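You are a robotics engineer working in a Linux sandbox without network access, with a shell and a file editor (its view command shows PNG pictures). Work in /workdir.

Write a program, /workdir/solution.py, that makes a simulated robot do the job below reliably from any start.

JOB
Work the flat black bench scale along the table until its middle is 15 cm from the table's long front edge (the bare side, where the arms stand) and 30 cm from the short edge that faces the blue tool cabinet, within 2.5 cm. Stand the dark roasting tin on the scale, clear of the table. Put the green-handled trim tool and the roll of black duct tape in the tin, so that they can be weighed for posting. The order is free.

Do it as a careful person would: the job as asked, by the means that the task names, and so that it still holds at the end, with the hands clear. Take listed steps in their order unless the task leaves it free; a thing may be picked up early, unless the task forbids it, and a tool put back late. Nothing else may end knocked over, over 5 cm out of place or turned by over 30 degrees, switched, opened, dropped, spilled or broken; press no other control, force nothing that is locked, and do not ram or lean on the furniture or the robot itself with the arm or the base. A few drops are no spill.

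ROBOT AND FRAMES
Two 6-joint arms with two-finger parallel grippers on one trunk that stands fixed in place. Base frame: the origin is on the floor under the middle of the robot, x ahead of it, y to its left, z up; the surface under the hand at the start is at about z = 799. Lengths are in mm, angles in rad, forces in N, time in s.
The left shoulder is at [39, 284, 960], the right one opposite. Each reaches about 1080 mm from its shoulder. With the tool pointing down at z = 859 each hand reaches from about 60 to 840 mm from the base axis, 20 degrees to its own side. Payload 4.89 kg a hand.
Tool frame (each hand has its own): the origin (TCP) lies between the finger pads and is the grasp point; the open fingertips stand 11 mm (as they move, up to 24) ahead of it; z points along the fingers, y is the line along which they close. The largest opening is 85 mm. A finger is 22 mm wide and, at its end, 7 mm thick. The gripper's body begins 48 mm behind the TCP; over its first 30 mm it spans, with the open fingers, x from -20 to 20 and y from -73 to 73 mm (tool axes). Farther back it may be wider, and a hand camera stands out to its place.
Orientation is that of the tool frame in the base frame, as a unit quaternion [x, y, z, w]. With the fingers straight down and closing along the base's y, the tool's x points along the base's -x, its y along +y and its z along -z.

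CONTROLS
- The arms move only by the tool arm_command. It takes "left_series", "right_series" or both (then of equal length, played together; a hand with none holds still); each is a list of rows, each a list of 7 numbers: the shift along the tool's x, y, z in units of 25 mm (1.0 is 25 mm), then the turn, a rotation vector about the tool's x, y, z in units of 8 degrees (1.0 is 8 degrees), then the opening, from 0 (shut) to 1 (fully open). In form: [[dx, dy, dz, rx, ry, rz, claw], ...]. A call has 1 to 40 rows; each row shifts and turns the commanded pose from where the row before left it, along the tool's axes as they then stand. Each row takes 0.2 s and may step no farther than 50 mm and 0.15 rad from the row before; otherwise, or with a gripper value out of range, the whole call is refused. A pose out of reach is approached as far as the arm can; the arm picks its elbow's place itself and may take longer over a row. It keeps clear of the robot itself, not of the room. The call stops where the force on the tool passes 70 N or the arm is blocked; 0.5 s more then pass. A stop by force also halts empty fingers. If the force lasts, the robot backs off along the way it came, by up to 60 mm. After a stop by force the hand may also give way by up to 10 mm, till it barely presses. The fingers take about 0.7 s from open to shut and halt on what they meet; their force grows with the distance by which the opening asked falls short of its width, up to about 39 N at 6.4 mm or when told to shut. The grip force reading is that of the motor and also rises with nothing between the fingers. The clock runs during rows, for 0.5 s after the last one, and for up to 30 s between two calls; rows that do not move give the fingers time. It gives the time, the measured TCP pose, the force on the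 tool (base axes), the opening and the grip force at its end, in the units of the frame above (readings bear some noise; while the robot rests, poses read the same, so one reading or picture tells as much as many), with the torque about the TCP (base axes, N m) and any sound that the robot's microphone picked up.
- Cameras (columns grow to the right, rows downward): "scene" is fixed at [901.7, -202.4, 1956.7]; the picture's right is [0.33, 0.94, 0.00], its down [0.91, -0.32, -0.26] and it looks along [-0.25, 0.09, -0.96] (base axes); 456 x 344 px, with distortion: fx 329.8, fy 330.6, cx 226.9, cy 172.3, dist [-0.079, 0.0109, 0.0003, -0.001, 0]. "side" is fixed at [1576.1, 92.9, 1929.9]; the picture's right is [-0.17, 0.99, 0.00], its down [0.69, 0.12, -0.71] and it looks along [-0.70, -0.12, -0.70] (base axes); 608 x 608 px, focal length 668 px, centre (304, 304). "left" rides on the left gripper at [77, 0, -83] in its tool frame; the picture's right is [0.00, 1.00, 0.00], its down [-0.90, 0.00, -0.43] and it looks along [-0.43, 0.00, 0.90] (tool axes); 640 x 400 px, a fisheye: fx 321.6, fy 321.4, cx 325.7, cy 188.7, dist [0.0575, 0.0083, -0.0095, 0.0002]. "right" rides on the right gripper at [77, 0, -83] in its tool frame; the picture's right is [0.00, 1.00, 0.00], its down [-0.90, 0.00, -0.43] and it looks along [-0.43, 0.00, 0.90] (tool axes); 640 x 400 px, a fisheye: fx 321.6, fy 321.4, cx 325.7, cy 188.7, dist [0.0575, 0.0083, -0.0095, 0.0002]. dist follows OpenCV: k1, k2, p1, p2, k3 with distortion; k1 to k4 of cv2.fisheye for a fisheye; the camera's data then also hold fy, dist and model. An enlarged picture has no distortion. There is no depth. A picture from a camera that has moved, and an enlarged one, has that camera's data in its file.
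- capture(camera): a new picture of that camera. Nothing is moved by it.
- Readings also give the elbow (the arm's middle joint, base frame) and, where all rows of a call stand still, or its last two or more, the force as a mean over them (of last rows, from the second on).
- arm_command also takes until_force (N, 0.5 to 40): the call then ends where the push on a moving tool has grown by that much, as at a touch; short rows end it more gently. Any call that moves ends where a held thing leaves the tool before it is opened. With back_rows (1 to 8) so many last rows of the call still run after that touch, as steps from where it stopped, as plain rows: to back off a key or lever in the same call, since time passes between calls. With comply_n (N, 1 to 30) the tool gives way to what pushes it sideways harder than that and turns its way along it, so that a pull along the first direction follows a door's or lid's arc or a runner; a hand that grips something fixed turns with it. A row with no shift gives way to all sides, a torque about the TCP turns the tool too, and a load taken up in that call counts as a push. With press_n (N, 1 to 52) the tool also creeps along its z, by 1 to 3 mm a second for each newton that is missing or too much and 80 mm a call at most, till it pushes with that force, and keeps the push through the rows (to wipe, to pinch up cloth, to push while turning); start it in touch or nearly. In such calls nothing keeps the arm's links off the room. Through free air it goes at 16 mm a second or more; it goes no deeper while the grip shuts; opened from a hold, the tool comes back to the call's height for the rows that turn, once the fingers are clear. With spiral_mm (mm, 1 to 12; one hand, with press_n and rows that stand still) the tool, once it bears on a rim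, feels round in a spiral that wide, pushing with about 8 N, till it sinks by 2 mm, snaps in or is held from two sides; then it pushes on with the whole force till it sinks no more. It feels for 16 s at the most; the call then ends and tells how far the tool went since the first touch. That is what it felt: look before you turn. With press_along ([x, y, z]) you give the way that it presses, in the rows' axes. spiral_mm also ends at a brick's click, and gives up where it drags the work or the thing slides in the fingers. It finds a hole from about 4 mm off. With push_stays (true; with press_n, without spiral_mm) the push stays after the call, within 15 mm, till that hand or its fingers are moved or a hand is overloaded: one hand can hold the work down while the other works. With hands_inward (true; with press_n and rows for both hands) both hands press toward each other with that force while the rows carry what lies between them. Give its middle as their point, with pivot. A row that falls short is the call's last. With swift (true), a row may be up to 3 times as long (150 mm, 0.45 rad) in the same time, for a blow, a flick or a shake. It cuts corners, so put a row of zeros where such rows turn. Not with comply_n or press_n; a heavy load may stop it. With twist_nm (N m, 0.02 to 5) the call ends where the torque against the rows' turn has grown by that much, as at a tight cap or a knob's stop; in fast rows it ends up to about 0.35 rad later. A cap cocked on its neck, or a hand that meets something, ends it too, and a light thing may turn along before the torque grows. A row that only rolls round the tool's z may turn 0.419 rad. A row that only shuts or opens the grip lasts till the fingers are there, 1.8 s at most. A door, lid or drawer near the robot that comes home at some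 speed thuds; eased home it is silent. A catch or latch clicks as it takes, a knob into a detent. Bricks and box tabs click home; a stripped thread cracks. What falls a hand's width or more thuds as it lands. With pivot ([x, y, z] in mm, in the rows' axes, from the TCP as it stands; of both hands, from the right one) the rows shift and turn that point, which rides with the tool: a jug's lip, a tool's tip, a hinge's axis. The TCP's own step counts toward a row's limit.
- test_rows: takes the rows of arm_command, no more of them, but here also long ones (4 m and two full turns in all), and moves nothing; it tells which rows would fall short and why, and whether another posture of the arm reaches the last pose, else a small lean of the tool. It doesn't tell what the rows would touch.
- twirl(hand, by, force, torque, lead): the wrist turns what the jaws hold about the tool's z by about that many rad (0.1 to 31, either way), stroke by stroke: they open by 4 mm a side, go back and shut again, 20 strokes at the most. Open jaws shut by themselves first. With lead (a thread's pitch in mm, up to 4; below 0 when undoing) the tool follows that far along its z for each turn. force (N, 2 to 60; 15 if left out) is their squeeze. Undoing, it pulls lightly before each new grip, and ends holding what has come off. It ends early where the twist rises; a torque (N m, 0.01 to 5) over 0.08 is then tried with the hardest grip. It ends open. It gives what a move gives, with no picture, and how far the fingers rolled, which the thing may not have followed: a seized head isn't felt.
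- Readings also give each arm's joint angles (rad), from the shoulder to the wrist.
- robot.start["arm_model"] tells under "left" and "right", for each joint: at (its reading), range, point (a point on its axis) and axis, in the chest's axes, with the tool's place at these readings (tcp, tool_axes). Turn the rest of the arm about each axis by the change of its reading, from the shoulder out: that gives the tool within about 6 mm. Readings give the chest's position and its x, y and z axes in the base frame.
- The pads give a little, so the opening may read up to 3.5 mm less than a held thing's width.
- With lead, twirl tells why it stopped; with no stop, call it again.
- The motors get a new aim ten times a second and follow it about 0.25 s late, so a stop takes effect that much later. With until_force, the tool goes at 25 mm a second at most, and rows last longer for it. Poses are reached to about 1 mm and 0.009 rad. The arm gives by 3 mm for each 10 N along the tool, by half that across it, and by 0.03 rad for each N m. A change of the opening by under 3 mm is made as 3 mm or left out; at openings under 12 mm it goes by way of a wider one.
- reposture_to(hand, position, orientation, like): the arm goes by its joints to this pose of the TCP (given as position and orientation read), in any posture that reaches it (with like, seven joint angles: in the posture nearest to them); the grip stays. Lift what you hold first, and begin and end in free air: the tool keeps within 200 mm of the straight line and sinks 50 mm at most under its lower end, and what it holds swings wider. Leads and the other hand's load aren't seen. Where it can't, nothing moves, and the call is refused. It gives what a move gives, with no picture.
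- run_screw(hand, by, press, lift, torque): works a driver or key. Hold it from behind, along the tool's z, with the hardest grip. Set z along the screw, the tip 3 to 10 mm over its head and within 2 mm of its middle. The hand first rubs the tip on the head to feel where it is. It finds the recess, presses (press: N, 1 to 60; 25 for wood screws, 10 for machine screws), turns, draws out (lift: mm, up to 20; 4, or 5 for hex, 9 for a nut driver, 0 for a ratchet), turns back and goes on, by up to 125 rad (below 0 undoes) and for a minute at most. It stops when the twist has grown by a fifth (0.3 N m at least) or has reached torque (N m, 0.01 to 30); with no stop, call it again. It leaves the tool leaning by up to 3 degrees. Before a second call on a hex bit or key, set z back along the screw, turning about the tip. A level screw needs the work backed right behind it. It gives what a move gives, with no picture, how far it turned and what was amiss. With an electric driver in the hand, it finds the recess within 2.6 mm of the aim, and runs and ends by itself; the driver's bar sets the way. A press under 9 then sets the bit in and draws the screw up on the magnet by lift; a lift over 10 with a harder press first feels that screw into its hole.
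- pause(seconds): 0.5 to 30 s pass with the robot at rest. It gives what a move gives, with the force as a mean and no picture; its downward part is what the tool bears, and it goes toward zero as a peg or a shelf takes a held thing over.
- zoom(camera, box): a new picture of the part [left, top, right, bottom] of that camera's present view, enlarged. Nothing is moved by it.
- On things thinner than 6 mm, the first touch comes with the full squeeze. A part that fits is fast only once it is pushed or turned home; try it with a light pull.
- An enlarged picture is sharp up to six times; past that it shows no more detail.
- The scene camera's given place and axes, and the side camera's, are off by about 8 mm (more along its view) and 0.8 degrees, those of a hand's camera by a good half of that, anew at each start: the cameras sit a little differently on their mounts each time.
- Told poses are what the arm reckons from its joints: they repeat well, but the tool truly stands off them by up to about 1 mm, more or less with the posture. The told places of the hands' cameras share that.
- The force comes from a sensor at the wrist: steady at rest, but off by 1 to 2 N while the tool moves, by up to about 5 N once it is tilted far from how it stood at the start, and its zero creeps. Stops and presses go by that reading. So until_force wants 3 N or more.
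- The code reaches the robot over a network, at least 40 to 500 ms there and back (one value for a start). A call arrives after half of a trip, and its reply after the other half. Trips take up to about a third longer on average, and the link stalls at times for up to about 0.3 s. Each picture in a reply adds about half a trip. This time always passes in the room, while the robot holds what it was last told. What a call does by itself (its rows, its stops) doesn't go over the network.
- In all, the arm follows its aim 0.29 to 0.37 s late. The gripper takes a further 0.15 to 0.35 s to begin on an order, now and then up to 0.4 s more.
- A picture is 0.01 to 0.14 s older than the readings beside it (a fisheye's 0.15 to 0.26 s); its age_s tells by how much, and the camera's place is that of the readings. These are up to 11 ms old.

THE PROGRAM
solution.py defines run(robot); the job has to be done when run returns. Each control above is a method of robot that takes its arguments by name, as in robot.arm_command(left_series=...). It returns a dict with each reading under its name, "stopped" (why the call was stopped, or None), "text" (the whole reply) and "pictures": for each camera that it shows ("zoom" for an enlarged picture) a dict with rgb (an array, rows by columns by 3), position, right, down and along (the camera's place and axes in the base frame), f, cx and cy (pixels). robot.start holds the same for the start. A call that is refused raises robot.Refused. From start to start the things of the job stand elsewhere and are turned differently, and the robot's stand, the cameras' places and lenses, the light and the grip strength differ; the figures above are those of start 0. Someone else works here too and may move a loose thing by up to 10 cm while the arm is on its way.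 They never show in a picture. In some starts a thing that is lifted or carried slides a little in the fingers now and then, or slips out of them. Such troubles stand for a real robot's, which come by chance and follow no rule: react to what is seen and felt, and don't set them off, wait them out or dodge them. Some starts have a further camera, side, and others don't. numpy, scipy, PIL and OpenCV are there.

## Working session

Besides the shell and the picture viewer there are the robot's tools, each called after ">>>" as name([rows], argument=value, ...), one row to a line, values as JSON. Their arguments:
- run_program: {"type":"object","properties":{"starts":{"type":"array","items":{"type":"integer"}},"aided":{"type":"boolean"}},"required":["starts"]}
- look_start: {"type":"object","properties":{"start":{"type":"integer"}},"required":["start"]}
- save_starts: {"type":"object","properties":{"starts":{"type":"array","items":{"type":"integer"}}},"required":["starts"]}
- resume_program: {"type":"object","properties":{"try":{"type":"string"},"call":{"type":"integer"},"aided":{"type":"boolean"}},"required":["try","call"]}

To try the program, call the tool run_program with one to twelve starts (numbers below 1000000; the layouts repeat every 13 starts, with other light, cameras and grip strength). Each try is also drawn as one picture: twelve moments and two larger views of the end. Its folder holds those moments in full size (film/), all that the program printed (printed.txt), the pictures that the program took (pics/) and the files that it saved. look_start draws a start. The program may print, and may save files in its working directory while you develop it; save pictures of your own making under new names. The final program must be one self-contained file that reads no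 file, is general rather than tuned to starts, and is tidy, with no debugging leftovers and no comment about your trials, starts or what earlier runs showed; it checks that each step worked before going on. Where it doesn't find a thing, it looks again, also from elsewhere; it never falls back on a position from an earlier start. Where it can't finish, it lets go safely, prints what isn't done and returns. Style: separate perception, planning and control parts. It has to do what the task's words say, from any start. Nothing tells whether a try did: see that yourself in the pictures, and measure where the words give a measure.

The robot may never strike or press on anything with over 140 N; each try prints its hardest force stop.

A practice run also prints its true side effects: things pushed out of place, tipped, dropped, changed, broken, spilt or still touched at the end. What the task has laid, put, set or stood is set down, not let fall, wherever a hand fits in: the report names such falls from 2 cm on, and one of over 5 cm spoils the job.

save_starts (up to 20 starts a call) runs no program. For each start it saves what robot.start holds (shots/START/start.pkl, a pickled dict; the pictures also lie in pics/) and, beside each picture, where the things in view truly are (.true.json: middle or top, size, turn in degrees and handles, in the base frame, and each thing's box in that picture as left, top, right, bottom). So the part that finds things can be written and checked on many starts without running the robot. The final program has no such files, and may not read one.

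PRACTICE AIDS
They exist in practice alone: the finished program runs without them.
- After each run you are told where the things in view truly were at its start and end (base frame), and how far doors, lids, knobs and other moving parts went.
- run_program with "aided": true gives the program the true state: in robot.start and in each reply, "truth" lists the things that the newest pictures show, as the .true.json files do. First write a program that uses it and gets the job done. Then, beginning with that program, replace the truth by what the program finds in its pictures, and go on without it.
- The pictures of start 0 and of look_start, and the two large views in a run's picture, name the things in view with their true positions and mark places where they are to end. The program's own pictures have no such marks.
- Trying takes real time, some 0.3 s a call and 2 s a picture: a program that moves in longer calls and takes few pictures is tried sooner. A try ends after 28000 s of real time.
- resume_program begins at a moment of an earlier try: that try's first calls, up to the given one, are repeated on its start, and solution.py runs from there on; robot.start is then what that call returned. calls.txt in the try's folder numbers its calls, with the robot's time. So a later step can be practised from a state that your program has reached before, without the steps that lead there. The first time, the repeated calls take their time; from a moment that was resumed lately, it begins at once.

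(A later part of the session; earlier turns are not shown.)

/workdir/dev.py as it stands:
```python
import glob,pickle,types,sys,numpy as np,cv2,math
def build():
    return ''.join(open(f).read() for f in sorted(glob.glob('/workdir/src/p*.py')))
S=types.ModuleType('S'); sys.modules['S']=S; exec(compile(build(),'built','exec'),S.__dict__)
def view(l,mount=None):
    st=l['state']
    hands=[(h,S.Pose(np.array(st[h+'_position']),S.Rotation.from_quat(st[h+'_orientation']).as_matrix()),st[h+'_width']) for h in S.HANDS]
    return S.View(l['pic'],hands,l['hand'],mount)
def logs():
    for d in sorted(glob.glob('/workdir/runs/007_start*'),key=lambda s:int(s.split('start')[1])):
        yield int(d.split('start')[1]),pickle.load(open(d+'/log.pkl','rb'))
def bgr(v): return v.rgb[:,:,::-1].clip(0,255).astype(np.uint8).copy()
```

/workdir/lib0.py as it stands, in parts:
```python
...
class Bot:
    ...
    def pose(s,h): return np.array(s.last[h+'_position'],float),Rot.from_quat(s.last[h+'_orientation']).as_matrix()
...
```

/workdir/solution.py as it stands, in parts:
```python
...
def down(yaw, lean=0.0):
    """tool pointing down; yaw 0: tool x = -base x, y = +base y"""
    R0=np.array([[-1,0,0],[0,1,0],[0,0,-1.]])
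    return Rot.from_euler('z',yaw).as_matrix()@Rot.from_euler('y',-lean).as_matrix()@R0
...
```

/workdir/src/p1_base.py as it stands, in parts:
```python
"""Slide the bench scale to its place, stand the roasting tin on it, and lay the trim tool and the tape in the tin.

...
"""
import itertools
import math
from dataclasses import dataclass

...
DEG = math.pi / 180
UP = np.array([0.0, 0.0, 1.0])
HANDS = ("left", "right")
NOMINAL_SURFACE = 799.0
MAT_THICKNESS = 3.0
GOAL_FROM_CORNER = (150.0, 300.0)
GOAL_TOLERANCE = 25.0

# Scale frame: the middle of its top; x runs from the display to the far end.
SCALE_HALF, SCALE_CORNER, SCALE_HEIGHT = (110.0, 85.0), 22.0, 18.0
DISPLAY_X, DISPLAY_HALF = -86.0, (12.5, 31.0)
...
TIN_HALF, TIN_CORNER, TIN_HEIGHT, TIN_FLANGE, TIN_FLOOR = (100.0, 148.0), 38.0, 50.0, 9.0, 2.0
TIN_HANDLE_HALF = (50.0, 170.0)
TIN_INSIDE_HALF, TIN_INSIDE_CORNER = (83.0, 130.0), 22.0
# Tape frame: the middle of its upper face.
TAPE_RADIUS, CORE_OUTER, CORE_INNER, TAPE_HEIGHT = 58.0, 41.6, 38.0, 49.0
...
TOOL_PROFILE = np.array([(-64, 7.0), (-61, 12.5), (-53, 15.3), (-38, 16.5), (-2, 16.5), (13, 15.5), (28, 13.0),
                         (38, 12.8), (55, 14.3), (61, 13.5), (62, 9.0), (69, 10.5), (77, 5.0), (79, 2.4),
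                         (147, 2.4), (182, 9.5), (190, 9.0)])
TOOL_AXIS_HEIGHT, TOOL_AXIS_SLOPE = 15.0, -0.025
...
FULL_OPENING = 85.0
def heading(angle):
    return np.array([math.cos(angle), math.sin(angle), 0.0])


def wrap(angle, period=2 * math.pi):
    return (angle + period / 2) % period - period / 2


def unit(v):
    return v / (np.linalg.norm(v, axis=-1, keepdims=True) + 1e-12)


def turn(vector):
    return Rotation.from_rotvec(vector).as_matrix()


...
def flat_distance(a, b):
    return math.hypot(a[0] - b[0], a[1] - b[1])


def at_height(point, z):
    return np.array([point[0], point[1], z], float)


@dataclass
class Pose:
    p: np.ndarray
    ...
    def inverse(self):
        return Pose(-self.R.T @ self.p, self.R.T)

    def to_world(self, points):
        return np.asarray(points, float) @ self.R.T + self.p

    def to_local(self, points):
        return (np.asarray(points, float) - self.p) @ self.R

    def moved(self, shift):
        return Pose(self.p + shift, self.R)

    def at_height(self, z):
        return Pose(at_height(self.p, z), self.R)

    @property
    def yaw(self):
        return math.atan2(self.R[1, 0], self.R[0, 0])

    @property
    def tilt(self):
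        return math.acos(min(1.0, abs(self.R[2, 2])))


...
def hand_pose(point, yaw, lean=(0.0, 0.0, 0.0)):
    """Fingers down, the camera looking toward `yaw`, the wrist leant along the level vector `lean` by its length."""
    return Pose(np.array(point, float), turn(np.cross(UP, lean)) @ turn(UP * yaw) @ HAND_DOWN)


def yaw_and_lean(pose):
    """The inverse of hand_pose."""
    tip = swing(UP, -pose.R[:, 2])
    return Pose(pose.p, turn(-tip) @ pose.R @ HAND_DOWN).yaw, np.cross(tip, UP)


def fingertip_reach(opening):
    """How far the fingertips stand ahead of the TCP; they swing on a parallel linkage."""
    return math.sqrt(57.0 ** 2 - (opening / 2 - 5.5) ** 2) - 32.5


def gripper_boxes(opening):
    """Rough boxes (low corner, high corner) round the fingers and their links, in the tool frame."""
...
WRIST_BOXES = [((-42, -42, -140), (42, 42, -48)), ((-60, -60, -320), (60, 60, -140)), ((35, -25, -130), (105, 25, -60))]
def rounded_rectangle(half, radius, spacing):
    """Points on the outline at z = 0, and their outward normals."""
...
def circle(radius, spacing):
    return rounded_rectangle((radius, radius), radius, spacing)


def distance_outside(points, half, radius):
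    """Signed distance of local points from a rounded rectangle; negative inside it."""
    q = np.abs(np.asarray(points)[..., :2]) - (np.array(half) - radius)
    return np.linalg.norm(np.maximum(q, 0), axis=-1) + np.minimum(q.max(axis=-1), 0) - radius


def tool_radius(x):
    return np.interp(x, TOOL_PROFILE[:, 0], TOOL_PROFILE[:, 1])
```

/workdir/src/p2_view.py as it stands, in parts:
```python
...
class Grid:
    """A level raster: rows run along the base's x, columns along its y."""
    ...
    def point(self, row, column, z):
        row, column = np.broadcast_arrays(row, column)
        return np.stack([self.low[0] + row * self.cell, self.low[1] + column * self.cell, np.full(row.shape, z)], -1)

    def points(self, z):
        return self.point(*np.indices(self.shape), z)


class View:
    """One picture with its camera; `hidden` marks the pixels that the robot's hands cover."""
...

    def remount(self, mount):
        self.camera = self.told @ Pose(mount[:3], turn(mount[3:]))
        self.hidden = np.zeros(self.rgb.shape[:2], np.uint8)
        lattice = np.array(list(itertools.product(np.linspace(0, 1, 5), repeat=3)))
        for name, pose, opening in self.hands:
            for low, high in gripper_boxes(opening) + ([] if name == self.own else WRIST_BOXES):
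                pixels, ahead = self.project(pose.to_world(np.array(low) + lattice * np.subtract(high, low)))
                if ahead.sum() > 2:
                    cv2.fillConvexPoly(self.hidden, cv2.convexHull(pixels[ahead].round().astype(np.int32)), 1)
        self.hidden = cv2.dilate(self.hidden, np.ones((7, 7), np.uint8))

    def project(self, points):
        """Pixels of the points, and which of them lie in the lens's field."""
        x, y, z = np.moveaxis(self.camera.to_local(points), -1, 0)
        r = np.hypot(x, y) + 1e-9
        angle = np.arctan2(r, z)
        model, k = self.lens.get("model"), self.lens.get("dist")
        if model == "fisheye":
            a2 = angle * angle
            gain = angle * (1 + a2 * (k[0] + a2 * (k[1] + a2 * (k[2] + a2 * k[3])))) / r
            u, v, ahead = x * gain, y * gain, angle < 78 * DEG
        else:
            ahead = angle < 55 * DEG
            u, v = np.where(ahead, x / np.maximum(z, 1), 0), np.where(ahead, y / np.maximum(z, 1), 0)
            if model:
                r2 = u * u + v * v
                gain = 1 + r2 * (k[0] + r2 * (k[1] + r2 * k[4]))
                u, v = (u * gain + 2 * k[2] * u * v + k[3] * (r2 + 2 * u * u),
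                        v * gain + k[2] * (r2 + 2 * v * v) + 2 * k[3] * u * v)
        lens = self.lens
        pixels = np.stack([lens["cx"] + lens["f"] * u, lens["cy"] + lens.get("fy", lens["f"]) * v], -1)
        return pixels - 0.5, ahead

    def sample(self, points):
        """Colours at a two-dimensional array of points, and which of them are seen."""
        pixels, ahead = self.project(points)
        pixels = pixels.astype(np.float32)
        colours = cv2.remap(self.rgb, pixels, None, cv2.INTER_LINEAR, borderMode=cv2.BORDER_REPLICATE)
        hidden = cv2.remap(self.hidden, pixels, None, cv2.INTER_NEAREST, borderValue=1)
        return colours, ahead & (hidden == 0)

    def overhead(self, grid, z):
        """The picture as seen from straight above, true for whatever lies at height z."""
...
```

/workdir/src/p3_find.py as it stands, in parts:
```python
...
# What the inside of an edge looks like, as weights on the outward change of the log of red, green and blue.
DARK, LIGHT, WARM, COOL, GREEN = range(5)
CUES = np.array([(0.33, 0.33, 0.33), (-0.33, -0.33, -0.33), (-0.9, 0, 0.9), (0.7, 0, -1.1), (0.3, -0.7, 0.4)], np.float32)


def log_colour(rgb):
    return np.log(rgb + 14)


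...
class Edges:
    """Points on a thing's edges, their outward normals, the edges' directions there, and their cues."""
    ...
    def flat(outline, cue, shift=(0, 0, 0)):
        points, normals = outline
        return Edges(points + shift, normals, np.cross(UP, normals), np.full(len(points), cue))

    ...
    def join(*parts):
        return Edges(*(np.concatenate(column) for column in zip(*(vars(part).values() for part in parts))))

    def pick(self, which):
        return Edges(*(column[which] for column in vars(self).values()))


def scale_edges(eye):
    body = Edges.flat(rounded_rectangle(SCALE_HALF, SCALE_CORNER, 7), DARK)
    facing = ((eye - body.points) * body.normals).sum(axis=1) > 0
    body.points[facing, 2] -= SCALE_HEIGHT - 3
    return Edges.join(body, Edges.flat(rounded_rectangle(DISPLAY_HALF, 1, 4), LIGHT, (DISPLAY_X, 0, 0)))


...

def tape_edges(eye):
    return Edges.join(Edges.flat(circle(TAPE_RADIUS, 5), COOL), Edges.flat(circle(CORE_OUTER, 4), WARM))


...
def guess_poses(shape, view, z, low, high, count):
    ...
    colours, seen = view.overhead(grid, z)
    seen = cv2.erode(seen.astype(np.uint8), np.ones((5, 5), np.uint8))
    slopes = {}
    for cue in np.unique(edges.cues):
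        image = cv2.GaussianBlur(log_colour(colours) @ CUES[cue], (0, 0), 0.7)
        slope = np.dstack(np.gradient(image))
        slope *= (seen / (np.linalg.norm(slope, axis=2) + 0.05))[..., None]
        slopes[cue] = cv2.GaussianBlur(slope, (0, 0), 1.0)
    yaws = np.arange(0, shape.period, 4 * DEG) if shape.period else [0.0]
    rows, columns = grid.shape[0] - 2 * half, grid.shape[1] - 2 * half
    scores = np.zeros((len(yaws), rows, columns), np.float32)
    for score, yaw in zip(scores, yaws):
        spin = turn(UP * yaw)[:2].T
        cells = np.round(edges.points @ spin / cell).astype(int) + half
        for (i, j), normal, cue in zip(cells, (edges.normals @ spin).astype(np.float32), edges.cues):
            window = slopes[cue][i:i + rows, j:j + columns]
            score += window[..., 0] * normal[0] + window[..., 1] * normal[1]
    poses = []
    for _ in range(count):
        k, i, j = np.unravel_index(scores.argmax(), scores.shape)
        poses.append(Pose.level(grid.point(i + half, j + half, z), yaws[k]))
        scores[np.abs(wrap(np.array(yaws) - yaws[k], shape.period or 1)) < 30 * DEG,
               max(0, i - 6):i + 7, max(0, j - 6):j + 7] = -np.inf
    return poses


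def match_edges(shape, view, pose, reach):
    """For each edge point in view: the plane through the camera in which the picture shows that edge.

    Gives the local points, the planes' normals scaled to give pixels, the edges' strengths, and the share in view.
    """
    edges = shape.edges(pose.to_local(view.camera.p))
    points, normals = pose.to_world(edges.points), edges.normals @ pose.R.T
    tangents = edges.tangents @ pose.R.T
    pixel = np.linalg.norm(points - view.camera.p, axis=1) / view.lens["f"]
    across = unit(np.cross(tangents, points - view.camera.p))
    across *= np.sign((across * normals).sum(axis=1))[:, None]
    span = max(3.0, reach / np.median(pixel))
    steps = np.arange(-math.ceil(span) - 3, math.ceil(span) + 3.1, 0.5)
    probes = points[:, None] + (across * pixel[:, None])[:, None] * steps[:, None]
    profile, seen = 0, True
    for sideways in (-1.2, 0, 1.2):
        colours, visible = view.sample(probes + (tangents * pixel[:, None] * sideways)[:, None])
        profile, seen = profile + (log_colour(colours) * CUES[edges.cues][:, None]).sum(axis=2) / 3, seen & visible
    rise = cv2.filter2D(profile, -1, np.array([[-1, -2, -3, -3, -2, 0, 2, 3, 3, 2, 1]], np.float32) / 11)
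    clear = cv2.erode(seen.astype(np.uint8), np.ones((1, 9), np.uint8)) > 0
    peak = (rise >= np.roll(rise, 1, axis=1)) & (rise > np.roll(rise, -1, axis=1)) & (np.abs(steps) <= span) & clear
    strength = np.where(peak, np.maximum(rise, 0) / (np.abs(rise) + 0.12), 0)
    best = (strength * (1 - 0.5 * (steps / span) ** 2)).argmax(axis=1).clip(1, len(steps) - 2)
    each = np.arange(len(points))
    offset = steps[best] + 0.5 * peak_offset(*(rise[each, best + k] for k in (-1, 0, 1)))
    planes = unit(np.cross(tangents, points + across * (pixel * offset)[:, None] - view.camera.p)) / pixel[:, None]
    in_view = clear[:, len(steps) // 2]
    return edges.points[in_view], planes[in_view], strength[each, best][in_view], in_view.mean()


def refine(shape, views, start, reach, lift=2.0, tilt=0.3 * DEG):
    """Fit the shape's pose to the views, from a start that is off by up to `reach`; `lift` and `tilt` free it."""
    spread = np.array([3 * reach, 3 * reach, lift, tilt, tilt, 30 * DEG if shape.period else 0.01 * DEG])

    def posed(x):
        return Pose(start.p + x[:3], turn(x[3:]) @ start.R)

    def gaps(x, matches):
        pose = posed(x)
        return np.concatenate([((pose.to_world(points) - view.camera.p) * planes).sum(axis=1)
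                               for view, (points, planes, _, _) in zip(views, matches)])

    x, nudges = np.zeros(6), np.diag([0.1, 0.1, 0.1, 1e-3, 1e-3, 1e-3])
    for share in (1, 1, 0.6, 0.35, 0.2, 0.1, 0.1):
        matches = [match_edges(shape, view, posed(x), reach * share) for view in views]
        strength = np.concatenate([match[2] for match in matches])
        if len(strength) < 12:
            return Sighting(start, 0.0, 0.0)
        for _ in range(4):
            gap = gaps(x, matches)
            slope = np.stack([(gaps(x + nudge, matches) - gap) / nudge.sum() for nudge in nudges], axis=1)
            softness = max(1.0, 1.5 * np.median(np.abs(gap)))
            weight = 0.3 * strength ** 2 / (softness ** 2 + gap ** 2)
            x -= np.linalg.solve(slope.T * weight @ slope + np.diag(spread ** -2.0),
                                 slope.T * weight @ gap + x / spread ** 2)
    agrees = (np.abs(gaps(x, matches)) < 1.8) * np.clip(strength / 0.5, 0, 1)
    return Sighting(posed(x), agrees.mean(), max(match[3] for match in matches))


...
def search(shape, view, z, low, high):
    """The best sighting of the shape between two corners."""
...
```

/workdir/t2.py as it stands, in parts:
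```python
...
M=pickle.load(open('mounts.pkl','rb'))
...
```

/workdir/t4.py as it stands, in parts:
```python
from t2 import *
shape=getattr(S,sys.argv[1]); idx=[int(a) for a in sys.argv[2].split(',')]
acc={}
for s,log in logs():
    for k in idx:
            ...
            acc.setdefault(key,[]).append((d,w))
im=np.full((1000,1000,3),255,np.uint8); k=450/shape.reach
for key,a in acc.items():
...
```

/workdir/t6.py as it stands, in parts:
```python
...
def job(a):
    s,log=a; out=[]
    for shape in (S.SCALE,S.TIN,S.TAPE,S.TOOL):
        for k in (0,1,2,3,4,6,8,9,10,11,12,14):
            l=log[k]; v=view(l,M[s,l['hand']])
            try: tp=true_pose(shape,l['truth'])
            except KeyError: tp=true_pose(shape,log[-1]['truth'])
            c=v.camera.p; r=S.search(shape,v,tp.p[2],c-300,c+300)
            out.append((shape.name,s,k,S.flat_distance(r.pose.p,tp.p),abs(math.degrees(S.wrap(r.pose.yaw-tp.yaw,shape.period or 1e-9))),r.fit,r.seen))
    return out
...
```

View /workdir/v/a.png

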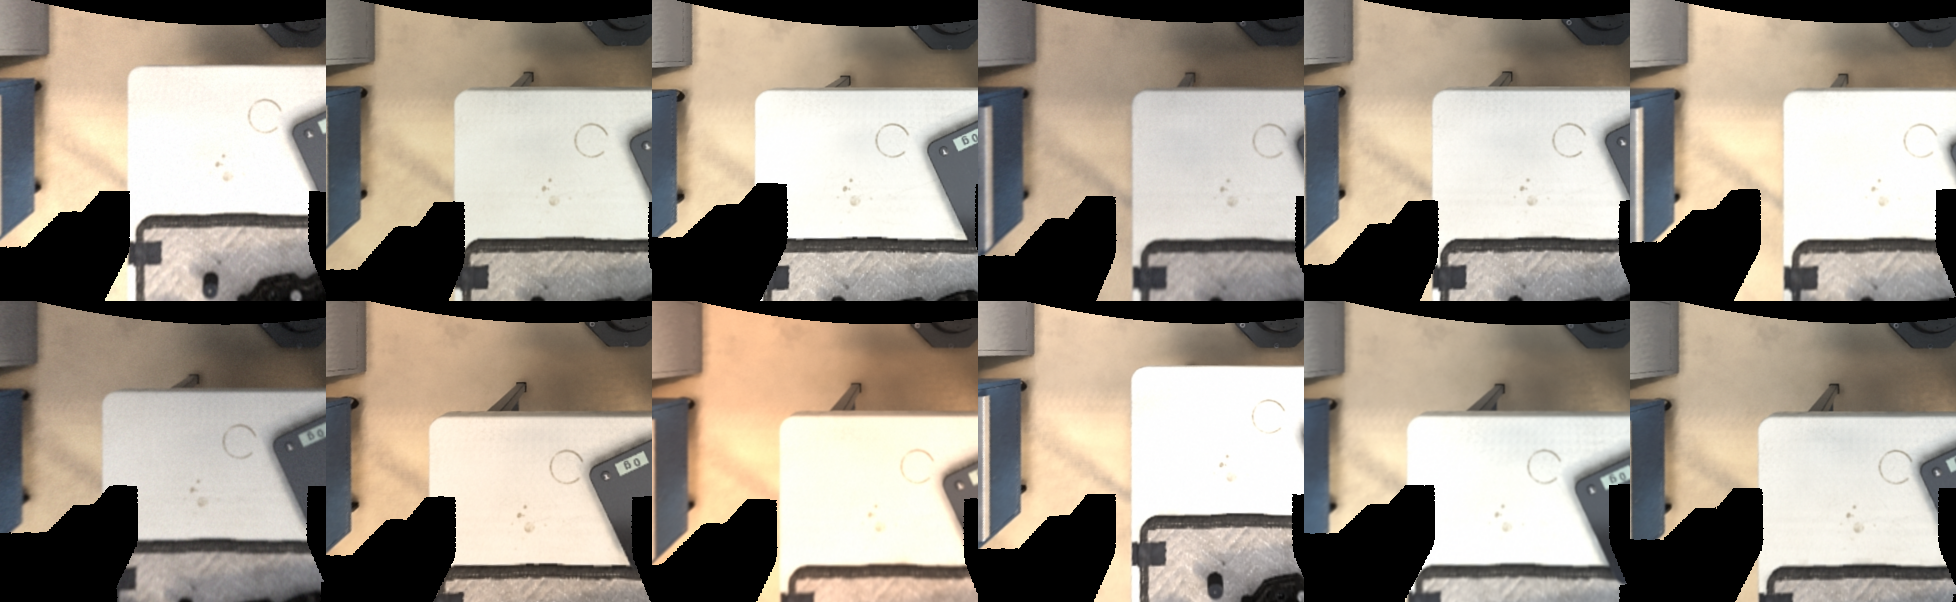

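```bash
cd /workdir && python3 - <<'E'
s=open('src/p3_find.py').read()
s=s.replace('''DARK, LIGHT, WARM, COOL, GREEN = range(5)
CUES = np.array([(0.33, 0.33, 0.33), (-0.33, -0.33, -0.33), (-0.9, 0, 0.9), (0.7, 0, -1.1), (0.3, -0.7, 0.4)], np.float32)
''','''DARK, LIGHT, WARM, COOL, GREEN, WHITE = range(6)
CUES = np.array([(0.33, 0.33, 0.33), (-0.33, -0.33, -0.33), (-0.9, 0.0, 0.9),
                 (0.7, 0.0, -1.1), (0.3, -0.7, 0.4), (1.5, 0.0, -1.9)], np.float32)
''')
a=s.index("def scale_edges"); b=s.index("def tape_edges")
s=s[:a].rstrip()+'''

    def inset(self, inward, down):
        return Edges(self.points - self.normals * inward - UP * down, self.normals, self.tangents, self.cues)

    def slant(self, eye):
        """How far outside each edge the eye stands, as a share of its height above it."""
        return ((eye - self.points) * self.normals).sum(axis=1) / max(eye[2], 1.0)


def corner_edges(eye):
    table = Edges.flat(rounded_rectangle((500, 500), TABLE_CORNER, 7), WHITE, (500, 500, 0))
    return table.pick((table.points[:, 0] < 250) & (table.points[:, 1] < 320))


def scale_edges(eye):
    top = Edges.flat(rounded_rectangle(SCALE_HALF, SCALE_CORNER, 7), DARK)
    side_shows = top.slant(eye) > 0.15
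    return Edges.join(top.pick(~side_shows), top.inset(2, SCALE_HEIGHT - 3).pick(side_shows),
                      Edges.flat(rounded_rectangle(DISPLAY_HALF, 1, 4), LIGHT, (DISPLAY_X, 0, 0)))


def tin_edges(eye):
    rim = Edges.flat(rounded_rectangle(TIN_HALF, TIN_CORNER, 9), DARK)
    slant, depth = rim.slant(eye), TIN_HEIGHT - TIN_FLOOR
    side_shows = slant > TIN_FOOT_INSET / depth
    return Edges.join(rim.pick(~side_shows), rim.inset(TIN_FOOT_INSET, depth).pick(side_shows),
                      rim.inset(TIN_FLANGE, 0).pick(slant < 0.1))


'''+s[b:]
a=s.index("@dataclass\nclass Shape"); b=s.index("@dataclass\nclass Sighting")
s=s[:a]+'''def prism(outline, depth):
    return np.concatenate([outline[0], outline[0] - UP * depth])


@dataclass(eq=False)
class Shape:
    """A thing's edges, points round its body, its origin's height as it stands, and how it is searched for."""
    name: str
    edges: callable
    hull: np.ndarray
    height: float
    cell: float
    yaws: np.ndarray


ANY_YAW = np.arange(0, 360, 4) * DEG
TOOL_HULL = np.array([(x, r * math.sin(a), r * math.cos(a)) for x, r in TOOL_PROFILE for a in ANY_YAW[::9]])
CORNER = Shape("table's corner", corner_edges, np.zeros((1, 3)), 0.0, 3.0, np.arange(-14, 15, 2) * DEG)
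SCALE = Shape("scale", scale_edges, prism(rounded_rectangle(SCALE_HALF, SCALE_CORNER, 20), SCALE_HEIGHT),
              SCALE_HEIGHT, 3.0, ANY_YAW)
TIN = Shape("tin", tin_edges, np.concatenate([rounded_rectangle(TIN_HALF, TIN_CORNER, 20)[0],
                                              rounded_rectangle(TIN_INSIDE_HALF, 20, 20)[0] - UP * TIN_HEIGHT]),
            TIN_HEIGHT, 3.5, ANY_YAW[:45])
TAPE = Shape("tape", tape_edges, prism(circle(TAPE_RADIUS, 15), TAPE_HEIGHT), TAPE_HEIGHT, 2.0, np.zeros(1))
TOOL = Shape("trim tool", tool_edges, TOOL_HULL, TOOL_AXIS_HEIGHT, 2.0, ANY_YAW)


'''+s[b:]
s=s.replace('''    yaws = np.arange(0, shape.period, 4 * DEG) if shape.period else [0.0]
    rows, columns = grid''','''    yaws, rows, columns = shape.yaws, grid''').replace("scores[np.abs(wrap(np.array(yaws) - yaws[k], shape.period or 1)) < 30 * DEG,\n               max(0, i - 6):i + 7, max(0, j - 6):j + 7] = -np.inf","scores[np.abs(wrap(yaws - yaws[k])) < 30 * DEG, max(0, i - 6):i + 7, max(0, j - 6):j + 7] = -np.inf")
s=s.replace("30 * DEG if shape.period else 0.01 * DEG","10 * DEG if len(shape.yaws) > 1 else 0.01 * DEG")
open('src/p3_find.py','w').write(s)
s=open('src/p1_base.py').read()
s=s.replace("TIN_HANDLE_HALF = (50.0, 170.0)\nTIN_INSIDE_HALF, TIN_INSIDE_CORNER = (83.0, 130.0), 22.0","TIN_INSIDE_HALF, TIN_INSIDE_CORNER, TIN_FOOT_INSET = (83.0, 130.0), 22.0, 16.0")
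s=s.replace("MAT_THICKNESS = 3.0\n","MAT_THICKNESS = 3.0\n# Corner frame: where the front edge and the short edge by the cabinet would meet; x runs away from the front edge.\nTABLE_CORNER = 30.0\n")
open('src/p1_base.py','w').write(s)
E
sed -i 's/shape.period or 1e-9/{"tin":math.pi,"tape":1e-9}.get(shape.name,2*math.pi)/' t2.py t6.py; sed -i 's/450\/shape.reach/450\/180/' t4.py
cat > t7.py <<'E'
from t2 import *
for s,log in logs():
    l=log[0]; v=view(l,M[s,'right']); t=np.array(log[-1]['truth']['bare table strip']['top'])-[145,800,0]
    r=S.search(S.CORNER,v,797,(150,-850),(600,-350))
    mv={n:np.array(log[-1]['truth'][n]['centre'])-np.array(log[k]['truth'][n]['centre']) for n,k in (('bench scale',0),('duct tape roll',1),('roasting tin',8),('trim clip tool',9))}
    print(s,t,np.round(r.pose.p-t,1),'%.1f %.2f %.2f'%(math.degrees(r.pose.yaw),r.fit,r.seen),{n:m for n,m in mv.items() if m.any()}, np.array(log[0]['truth']['bench scale']['centre'])-t,np.array(log[8]['truth']['roasting tin']['centre'])-t,log[8]['truth']['roasting tin']['yaw'])
E
python3 t7.py; python3 t2.py SCALE 0,2 | cut -c1-110;  python3 t2.py TIN 8,6 | cut -c1-110
```

```text
0 [ 280. -600.  797.] [0.8 3.4 0. ] 0.5 1.00 1.00 {} [183. 446.   9.] [ 82. 902.  25.] -86.0
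1 [ 330. -600.  797.] [-0.5  5.2 -0. ] 0.1 1.00 0.95 {} [157. 467.   9.] [168. 854.  25.] 110.0
3 [ 330. -650.  797.] [-0.2  4.8  0. ] 0.1 1.00 0.89 {} [168. 462.   9.] [108. 954.  25.] 78.0
4 [ 330. -550.  797.] [0.1 6.  0. ] 0.2 0.87 1.00 {} [155. 444.   9.] [172. 954.  25.] 84.0
5 [ 330. -600.  797.] [-0.9  5.2 -0. ] -0.2 1.00 0.95 {'duct tape roll': array([-55., -43.,   0.])} [150. 462.   9.] [144. 966.  25.] -53.0
6 [ 330. -550.  797.] [ 0.5  5.6 -0. ] 0.1 1.00 1.00 {'duct tape roll': array([43., 34.,  0.])} [170. 450.   9.] [ 144. 1072.   25.] -109.0
7 [ 330. -650.  797.] [-0.5  2.9  0. ] 0.0 0.99 0.91 {} [157. 459.   9.] [191. 996.  25.] 91.0
8 [ 380. -650.  797.] [0.8 5.  0. ] 0.2 1.00 0.84 {'bench scale': array([-22.,  48.,   0.])} [162. 439.   9.] [142. 895.  25.] 52.0
10 [ 380. -600.  797.] [ 0.1  4.5 -0. ] -0.1 1.00 1.00 {} [181. 442.   9.] [190. 780.  25.] -86.0
11 [ 280. -550.  797.] [-0.6  5.1  0. ] 0.2 1.00 1.00 {} [189. 460.   9.] [146. 899.  25.] 10.0
12 [ 380. -650.  797.] [-0.8  5.2 -0. ] -0.0 1.00 0.80 {'duct tape roll': array([-63., -37.,   0.])} [189. 454.   9.] [153. 884.  25.] -80.0
15 [ 380. -600.  797.] [0.1 5.1 0. ] 0.0 1.00 0.81 {} [155. 440.   9.] [ 144. 1017.   25.] -92.0
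0 0 err [ 2.1 -1.2 -1.2] yaw -0.4 fit 0.99 seen 0.84 t 0.8 | free z [ 3.1  1.2 -3.7] 1.0
0 2 err [-0.4 -3.4 -0.8] yaw -1.5 fit 0.96 seen 0.86 t 0.8 | free z [ 0.5 -2.6 -1.5] 0.97
1 0 err [ 1.4  0.5 -0.5] yaw -0.3 fit 1.00 seen 0.83 t 0.9 | free z [ 1.5  1.8 -1.6] 1.0
1 2 err [-1.8 -1.3 -0.4] yaw -0.4 fit 0.97 seen 0.92 t 0.8 | free z [-1.2 -1.7 -0.6] 0.98
3 0 err [ 1.5  0.6 -0.2] yaw -0.1 fit 0.98 seen 0.84 t 0.9 | free z [ 1.2  1.3 -0.4] 0.98
3 2 err [-1.6 -1.6  0.8] yaw -0.6 fit 0.95 seen 0.93 t 0.8 | free z [-0.7 -2.3  0.9] 0.95
4 0 err [ 3.8  3.2 -0.7] yaw -0.3 fit 1.00 seen 0.85 t 0.8 | free z [ 2.6  5.5 -2. ] 1.0
4 2 err [-0.1  1.1 -0.4] yaw -0.5 fit 0.94 seen 0.87 t 0.8 | free z [-0.7  1.3 -0.7] 0.94
5 0 err [ 1.2  0.7 -0.7] yaw -0.3 fit 1.00 seen 0.84 t 0.8 | free z [ 1.3  2.1 -2.2] 1.0
5 2 err [-2.1 -1.4 -0.1] yaw -0.8 fit 0.97 seen 0.90 t 0.8 | free z [-1.5 -2.  -0.3] 0.97
6 0 err [ 2.3  0.2 -1.6] yaw -0.5 fit 1.00 seen 0.83 t 0.8 | free z [ 3.5  3.9 -5.3] 0.99
6 2 err [-0.6 -1.1 -1.7] yaw -0.7 fit 0.98 seen 0.87 t 0.8 | free z [-0.6 -0.3 -2.6] 0.96
7 0 err [ 1.2 -1.  -1. ] yaw -0.4 fit 1.00 seen 0.82 t 0.8 | free z [ 2.1  0.4 -3. ] 1.0
7 2 err [-1.9 -2.4 -1.2] yaw -1.0 fit 0.95 seen 0.91 t 0.8 | free z [-1.1 -2.4 -1.9] 0.95
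8 0 err [ 2.8  1.  -0.9] yaw 0.0 fit 0.99 seen 0.84 t 0.8 | free z [ 2.9  2.7 -2.4] 0.98
8 2 err [-0.7 -1.2  0. ] yaw -0.2 fit 0.94 seen 1.00 t 0.9 | free z [-0.1 -1.5  0. ] 0.94
10 0 err [ 2.  -0.1 -0.8] yaw -0.8 fit 1.00 seen 0.74 t 0.9 | free z [ 3.2  2.3 -3.4] 1.0
10 2 err [-1.5 -0.8 -1.5] yaw -0.5 fit 0.90 seen 0.93 t 0.8 | free z [-1.4 -0.6 -2.3] 0.9
11 0 err [ 2.   1.2 -1.5] yaw -0.3 fit 0.93 seen 0.92 t 0.8 | free z [ 2.4  4.2 -5. ] 0.94
11 2 err [-1.2 -1.2 -1.8] yaw -0.8 fit 0.97 seen 0.86 t 0.8 | free z [-1.2 -0.7 -2.7] 0.97
12 0 err [ 3.   0.8 -0.7] yaw 0.2 fit 0.97 seen 0.69 t 0.8 | free z [ 3.4  2.6 -2.7] 0.99
12 2 err [-1.6 -0.5 -1.2] yaw -0.8 fit 0.90 seen 0.95 t 0.8 | free z [-1.4 -1.  -1.6] 0.89
15 0 err [ 2.9  0.9 -0.2] yaw -0.3 fit 1.00 seen 0.72 t 0.8 | free z [ 2.6  2.6 -1.2] 1.0
15 2 err [-0.3 -1.  -0.2] yaw -0.2 fit 0.91 seen 0.92 t 0.8 | free z [ 0.  -0.8 -0.3] 0.91
0 8 err [ 0.  -0.5 -0.8] yaw 0.1 fit 1.00 seen 0.66 t 0.6 | free z [ 0.1 -0.6 -1.1] 1.0
0 6 err [ 2.6 -4.1 -0.5] yaw -0.6 fit 0.80 seen 0.35 t 0.6 | free z [ 0.9 -2.2 -2.8] 0.77
1 8 err [ 0.1  0.2 -0.7] yaw 0.1 fit 0.95 seen 0.96 t 0.6 | free z [ 0.  -0.2 -0.8] 0.95
1 6 err [11.  60.7  0.2] yaw 0.6 fit 0.54 seen 0.57 t 0.6 | free z [ 10.  -61.    4.7] 0.53
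3 8 err [ 0.2 -0.5 -1.2] yaw 0.2 fit 0.95 seen 1.00 t 0.6 | free z [-0.1  0.5 -1.4] 0.95
3 6 err [-34.7  25.6  -0. ] yaw -22.8 fit 0.56 seen 0.23 t 0.6 | free z [ 28.4 -31.7  -0.7] 0.51
4 8 err [ 0.  -1.9 -0.1] yaw 0.0 fit 0.87 seen 1.00 t 0.6 | free z [ 0.2  1.9 -0.1] 0.87
4 6 err [-197.4   61.4    0.2] yaw -44.8 fit 0.66 seen 0.31 t 0.5 | free z [189.9 -81.7   1.7] 0.67
5 8 err [-0.2 -0.1 -1.4] yaw -0.3 fit 0.96 seen 1.00 t 0.6 | free z [-0.1 -0.2 -1.6] 0.96
5 6 err [  92.9 -209.9    0. ] yaw -88.7 fit 0.63 seen 0.36 t 0.5 | free z [ 200.7 -111.2    0.3] 0.6
6 8 err [-0.4  0.4 -0.8] yaw 0.2 fit 0.89 seen 1.00 t 0.6 | free z [-0.2  0.6 -1. ] 0.89
6 6 err [ 2.850e+02 -2.123e+02  1.000e-01] yaw 6.3 fit 0.40 seen 0.37 t 0.6 | free z [ 200.2 -293.7    1. ] 0.
7 8 err [ 0.8  0.3 -0.4] yaw 0.3 fit 0.96 seen 1.00 t 0.6 | free z [-0.8 -0.3 -0.5] 0.96
7 6 err [-194.8  221.6   -0. ] yaw 16.8 fit 0.43 seen 0.54 t 0.5 | free z [ 199.3 -217.7   -1.3] 0.4
8 8 err [-0.2 -0.5 -1. ] yaw -0.1 fit 0.96 seen 1.00 t 0.6 | free z [ 0.5  0.2 -1.2] 0.96
8 6 err [11.4 52.4  0. ] yaw 70.3 fit 0.55 seen 0.24 t 0.5 | free z [-43.  -34.6   2.8] 0.57
10 8 err [-0.7  0.2 -0.5] yaw -0.2 fit 0.94 seen 0.84 t 0.6 | free z [-0.8  0.  -0.6] 0.94
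10 6 err [ -0.2 -10.8   0.1] yaw -0.4 fit 0.72 seen 0.51 t 0.6 | free z [  2.2 -14.5   4.8] 0.75
11 8 err [ 0.6 -0.2 -0.9] yaw -0.3 fit 0.93 seen 0.81 t 0.6 | free z [ 0.2  0.6 -1.1] 0.93
11 6 err [-57.4  -2.5  -0. ] yaw 2.6 fit 0.43 seen 0.35 t 0.5 | free z [ 11.1 -57.6  -4.9] 0.44
12 8 err [-0.5  0.1 -1.2] yaw 0.5 fit 0.96 seen 0.90 t 0.5 | free z [-0.4 -0.  -1.5] 0.96
12 6 err [  1.2 -71.6   0. ] yaw 0.3 fit 0.53 seen 0.41 t 0.5 | free z [ 13.6 -70.1   0.5] 0.53
15 8 err [-0.2  0.8 -0.3] yaw 0.3 fit 0.99 seen 0.91 t 0.6 | free z [-0.2  0.8 -0.4] 0.99
15 6 err [-2.152e+02 -2.882e+02 -1.000e-01] yaw 1.9 fit 0.61 seen 0.29 t 0.5 | free z [-228.8 -285.1   -7.2] 0
```

```bash
cd /workdir && python3 - <<'E'
s=open('src/p3_find.py').read()
s=s.replace("WHITE, (500, 500, 0))","WHITE, (500, 500, -TABLE_BEVEL))")
a=s.index("@dataclass\nclass Sighting"); b=s.index("def match_edges")
s=s[:a]+'''@dataclass
class Sighting:
    """A fitted pose, the share of the edges in view that the picture bears out, and the share that is in view."""
    pose: Pose
    fit: float
    seen: float


def edge_responses(view, grid, z, cues, directions):
    """For each cue and each outward direction, how much each cell of the grid looks like such an edge."""
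    colours, seen = view.overhead(grid, z)
    seen = cv2.erode(seen.astype(np.uint8), np.ones((5, 5), np.uint8))
    responses = {}
    for cue in cues:
        slope = np.dstack(np.gradient(cv2.GaussianBlur(log_colour(colours) @ CUES[cue], (0, 0), 0.7)))
        slope *= (seen / (np.linalg.norm(slope, axis=2) + 0.05))[..., None]
        slope = cv2.GaussianBlur(slope, (0, 0), 1.0)
        responses[cue] = [(slope @ (100 * heading(2 * math.pi * k / directions)[:2])).astype(np.int16)
                          for k in range(directions)]
    return responses


def guess_poses(shape, view, middle, reach, count):
    """The likeliest level poses of the shape within `reach` of `middle`, at its height."""
    edges, directions = shape.edges(UP * 1e4), 16
    rim = int(np.linalg.norm(edges.points, axis=1).max() / shape.cell) + 1
    grid = Grid.around(middle, reach + rim * shape.cell, shape.cell)
    responses = edge_responses(view, grid, middle[2], np.unique(edges.cues), directions)
    rows, columns = grid.shape[0] - 2 * rim, grid.shape[1] - 2 * rim
    scores = np.zeros((len(shape.yaws), rows, columns), np.int16)
    for score, yaw in zip(scores, shape.yaws):
        cells = np.round(edges.points @ turn(UP * yaw)[:2].T / shape.cell).astype(int) + rim
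        facing = np.round((np.arctan2(edges.normals[:, 1], edges.normals[:, 0]) + yaw) * directions / (2 * math.pi))
        for (i, j), cue, k in zip(cells, edges.cues, facing.astype(int) % directions):
            score += responses[cue][k][i:i + rows, j:j + columns]
    poses = []
    for _ in range(count):
        k, i, j = np.unravel_index(scores.argmax(), scores.shape)
        poses.append(Pose.level(grid.point(i + rim, j + rim, middle[2]), shape.yaws[k]))
        scores[np.abs(wrap(shape.yaws - shape.yaws[k])) < 30 * DEG, max(0, i - 6):i + 7, max(0, j - 6):j + 7] = -1
    return poses


'''+s[b:]
a=s.index("def refine(")
s=s[:a]+'''# How far a fit may leave its start: sideways, in height, and in tilt.
STANDING, HELD, CHECKED = (20.0, 5.0, 1.5 * DEG), (20.0, 15.0, 12 * DEG), (3.0, 1.0, 0.5 * DEG)


def refine(shape, view, start, reach, freedom):
    """Fit the shape's pose to the view, from a start whose edges are off by up to `reach`."""
    sideways, lift, tilt = freedom
    spread = np.array([sideways, sideways, lift, tilt, tilt, sideways / 100 if len(shape.yaws) > 1 else 1e-4])

    def posed(x):
        return Pose(start.p + x[:3], turn(x[3:]) @ start.R)

    def gaps(x):
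        return ((posed(x).to_world(points) - view.camera.p) * planes).sum(axis=1)

    x, nudges = np.zeros(6), np.diag([0.1, 0.1, 0.1, 1e-3, 1e-3, 1e-3])
    for share in (1, 1, 0.6, 0.35, 0.2, 0.1, 0.1):
        points, planes, strength, seen = match_edges(shape, view, posed(x), reach * share)
        if len(points) < 12:
            return Sighting(start, 0.0, 0.0)
        for _ in range(4):
            gap = gaps(x)
            slope = np.stack([(gaps(x + nudge) - gap) / nudge.sum() for nudge in nudges], axis=1)
            softness = max(1.0, 1.5 * np.median(np.abs(gap)))
            weight = 0.3 * strength ** 2 / (softness ** 2 + gap ** 2)
            x -= np.linalg.solve(slope.T * weight @ slope + np.diag(spread ** -2.0),
                                 slope.T * weight @ gap + x / spread ** 2)
    near = np.abs(gaps(x)) < np.maximum(1.8, np.linalg.norm(planes, axis=1))
    return Sighting(posed(x), float(np.mean(near * np.clip(strength / 0.5, 0, 1))), seen)


def best_of(sightings):
    return max(sightings, key=lambda sighting: sighting.fit * sighting.seen ** 0.3)


def search(shape, view, middle, reach):
    """The best sighting of the shape standing within `reach` of `middle`, at about its height."""
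    best = best_of([refine(shape, view, guess, 7, STANDING) for guess in guess_poses(shape, view, middle, reach, 5)])
    # A fit can lock on to the wrong one of two parallel edges, so its neighbours are tried too.
    for _ in range(2):
        starts = [Pose.level(best.pose.to_world(9 * heading(k * math.pi / 2)), best.pose.yaw) for k in range(4)]
        best = best_of([best] + [refine(shape, view, start, 4, STANDING) for start in starts])
    if best.fit < 0.85 and shape in (TAPE, TOOL, TIN):
        propped = refine(shape, view, best.pose, 10, HELD)
        best = propped if propped.fit > best.fit + 0.1 and propped.pose.tilt < 25 * DEG else best
    return best


def search_held(shape, view, hand, expected):
    """The best sighting of a thing in the hand at this pose; it may have slid or swung since it was last seen."""
    slides = [Pose(np.array(shift, float), turn(np.array(spin) * DEG)) for shift, spin in (
        ((10, 0, 0), (0, 0, 0)), ((-10, 0, 0), (0, 0, 0)), ((20, 0, 0), (0, 0, 0)), ((-20, 0, 0), (0, 0, 0)),
        ((0, 0, 9), (0, 0, 0)), ((0, 0, 0), (7, 0, 0)), ((0, 0, 0), (-7, 0, 0)), ((0, 0, 0), (0, 8, 0)),
        ((0, 0, 0), (0, -8, 0)))]
    best = refine(shape, view, expected, 8, HELD)
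    for _ in range(3):
        before = best
        best = best_of([best] + [refine(shape, view, hand @ slide @ hand.inverse() @ best.pose, 8, HELD)
                                 for slide in slides])
        if best.fit < before.fit + 0.02:
            break
    return best


def clutter(view, points):
    """From 0 to 1, how unlike the surface round them the view is at these points; dark counts most."""
    around, seen = view.sample(Grid.around(points.mean(axis=(0, 1)), 150, 5).points(points[..., 2].mean()))
    usual = np.median(log_colour(around[seen]).mean(axis=-1)) if seen.any() else 0.0
    colours, seen = view.sample(points)
    change = log_colour(colours).mean(axis=-1) - usual
    return np.where(seen, np.clip(-2 * change - 0.7, 0, 1) + np.clip(2 * change - 0.6, 0, 0.4), 0.15)
'''
open('src/p3_find.py','w').write(s)

s=open('src/p1_base.py').read()
s=s.replace("TABLE_CORNER = 30.0","TABLE_CORNER, TABLE_BEVEL = 30.0, 8.0")
s=s.replace("import itertools\nimport math\n","import copy\nimport itertools\nimport math\nfrom collections import Counter\n")
s=s.replace('''    @property
    def yaw(self):''','''    def backed(self, distance):
        return self.moved(-self.R[:, 2] * distance)

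    def levelled(self):
        return Pose.level(self.p, self.yaw)

    @property
    def yaw(self):''')
s=s.replace('''def turn(vector):''','''def bearing(direction):
    return math.atan2(direction[1], direction[0])


def turn(vector):''').replace("return math.atan2(self.R[1, 0], self.R[0, 0])","return bearing(self.R[:, 0])")
open('src/p1_base.py','w').write(s)

s=open('src/p2_view.py').read()
a=s.index("    def remount"); b=s.index("    def project")
s=s[:a]+'''    def remount(self, mount):
        self.camera = self.told @ Pose(mount[:3], turn(mount[3:]))
        self.hidden = np.zeros(self.rgb.shape[:2], np.uint8)
        lattice = np.array(list(itertools.product(np.linspace(0, 1, 5), repeat=3)))
        for name, pose, opening in self.hands:
            for low, high in gripper_boxes(opening) + ([] if name == self.own else WRIST_BOXES):
                self.hide(pose.to_world(np.array(low) + lattice * np.subtract(high, low)))

    def hide(self, points):
        pixels, ahead = self.project(points)
        if ahead.sum() > 2:
            outline = cv2.convexHull(pixels[ahead].round().astype(np.int32))
            cv2.fillConvexPoly(self.hidden, outline, 1)
            cv2.polylines(self.hidden, [outline], True, 1, 7)

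    def behind(self, things):
        """This view with what the things (shape, pose) cover marked as hidden too."""
        view = copy.copy(self)
        view.hidden = self.hidden.copy()
        for shape, pose in things:
            view.hide(pose.to_world(shape.hull))
        return view

'''+s[b:]
open('src/p2_view.py','w').write(s)
E
cat > src/p4_plan.py <<'E'
# ======================================================================================================
# Planning
# ======================================================================================================

ARM_BASE = {"left": np.array([60.0, 420.0, 0.0]), "right": np.array([60.0, -420.0, 0.0])}
WRIST_BEHIND, WRIST_ASIDE, WRIST_RANGE = 242.0, 133.0, 160 * DEG
CAMERA_PLACE, SIGHT_LINE = np.array([77.0, 0.0, -83.0]), np.array([-0.27, 0.0, 0.96])

PARKED = {"left": hand_pose((400, 560, 1150), 0), "right": hand_pose((400, -660, 1150), 0)}
SURVEY = {"right": [hand_pose((330, -400, 1150), 0), hand_pose((720, -420, 1080), 0),
                    hand_pose((760, -380, 1020), 90 * DEG, (0, 0.3, 0)),
                    hand_pose((760, -440, 1020), -80 * DEG, (0, -0.3, 0))],
          "left": [hand_pose((350, 330, 1150), 0), hand_pose((700, 250, 1080), 0),
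                   hand_pose((760, 200, 1020), -90 * DEG, (0, -0.3, 0)),
                   hand_pose((760, 250, 1020), 80 * DEG, (0, 0.3, 0))]}
SWEEP = [(x, y) for x in (450, 800) for y in (-550, -200, 150, 500)]

# Heights above the table: over everything that stands near the work, and where fingertips begin to feel their way.
TRAVEL_HEIGHT, HOVER_HEIGHT = 150.0, 90.0
# Places on the bare strip, in the corner's frame.
TIN_STAGE, TIN_REFUGE, TOOL_REFUGE = (145.0, 650.0, 0.0), (145.0, 840.0, 0.0), (150.0, 1100.0, 0.0)

PUSH_CONE, PUSH_GAP, PUSH_BAND, FINGER_HALF_WIDTH = 15 * DEG, 8.0, (112.0, 190.0), 11.0
# The tin stands across the scale, far enough from the display's end to spare the tare button.
TIN_ON_SCALE = (25.0, 0.0, TIN_HEIGHT)
TIN_PINCH, TIN_LEAN, TIN_SAG = (-92.0, 0.0, -14.0), 17 * DEG, 8 * DEG
TOOL_BUTT_IN_TIN, TOOL_FORK_IN_TIN = np.array([-4.0, 124.0, 0.0]), np.array([62.0, -120.0, 0.0])
TAPE_PINCH = (48.0, 0.0, -11.0)
WALL_SLOPE = 0.17


def arm_heading(hand, pose):
    wrist = pose.backed(WRIST_BEHIND).p - ARM_BASE[hand]
    aside = math.asin(min(1.0, WRIST_ASIDE / math.hypot(wrist[0], wrist[1])))
    return bearing(wrist) + (aside if hand == "left" else -aside)


def wrist_angle(hand, pose):
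    return wrap(yaw_and_lean(pose)[0] - arm_heading(hand, pose))


def wrist_allows(hand, poses):
    """Whether the wrist stays within its range through these closely spaced poses."""
    angles = np.array([wrist_angle(hand, pose) for pose in poses])
    return np.abs(angles).max() < WRIST_RANGE and np.abs(np.diff(angles, prepend=angles[0])).max() < math.pi


def interpolate(hand, waypoints, step, spin):
    """Poses through the waypoints, at most `step` and `spin` apart, turning the way that the wrist's range allows."""
    poses = [waypoints[0]]
    for a, b in zip(waypoints, waypoints[1:]):
        (yaw, lean), (_, last_lean) = yaw_and_lean(a), yaw_and_lean(b)
        sweep = wrist_angle(hand, b) - wrist_angle(hand, a) + wrap(arm_heading(hand, b) - arm_heading(hand, a))
        count = math.ceil(max(np.linalg.norm(b.p - a.p) / step, (abs(sweep) + np.linalg.norm(last_lean - lean)) / spin))
        for t in np.linspace(0, 1, max(count, 1) + 1)[1:]:
            poses.append(hand_pose(a.p + (b.p - a.p) * t, yaw + sweep * t, lean + (last_lean - lean) * t))
    return poses


def viewpoint(hand, point, yaw, distance):
    """The hand's pose that shows the point above the fingers in its picture; it leans where the reach is short."""
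    def aimed(lean):
        pose = hand_pose((0, 0, 0), yaw, lean)
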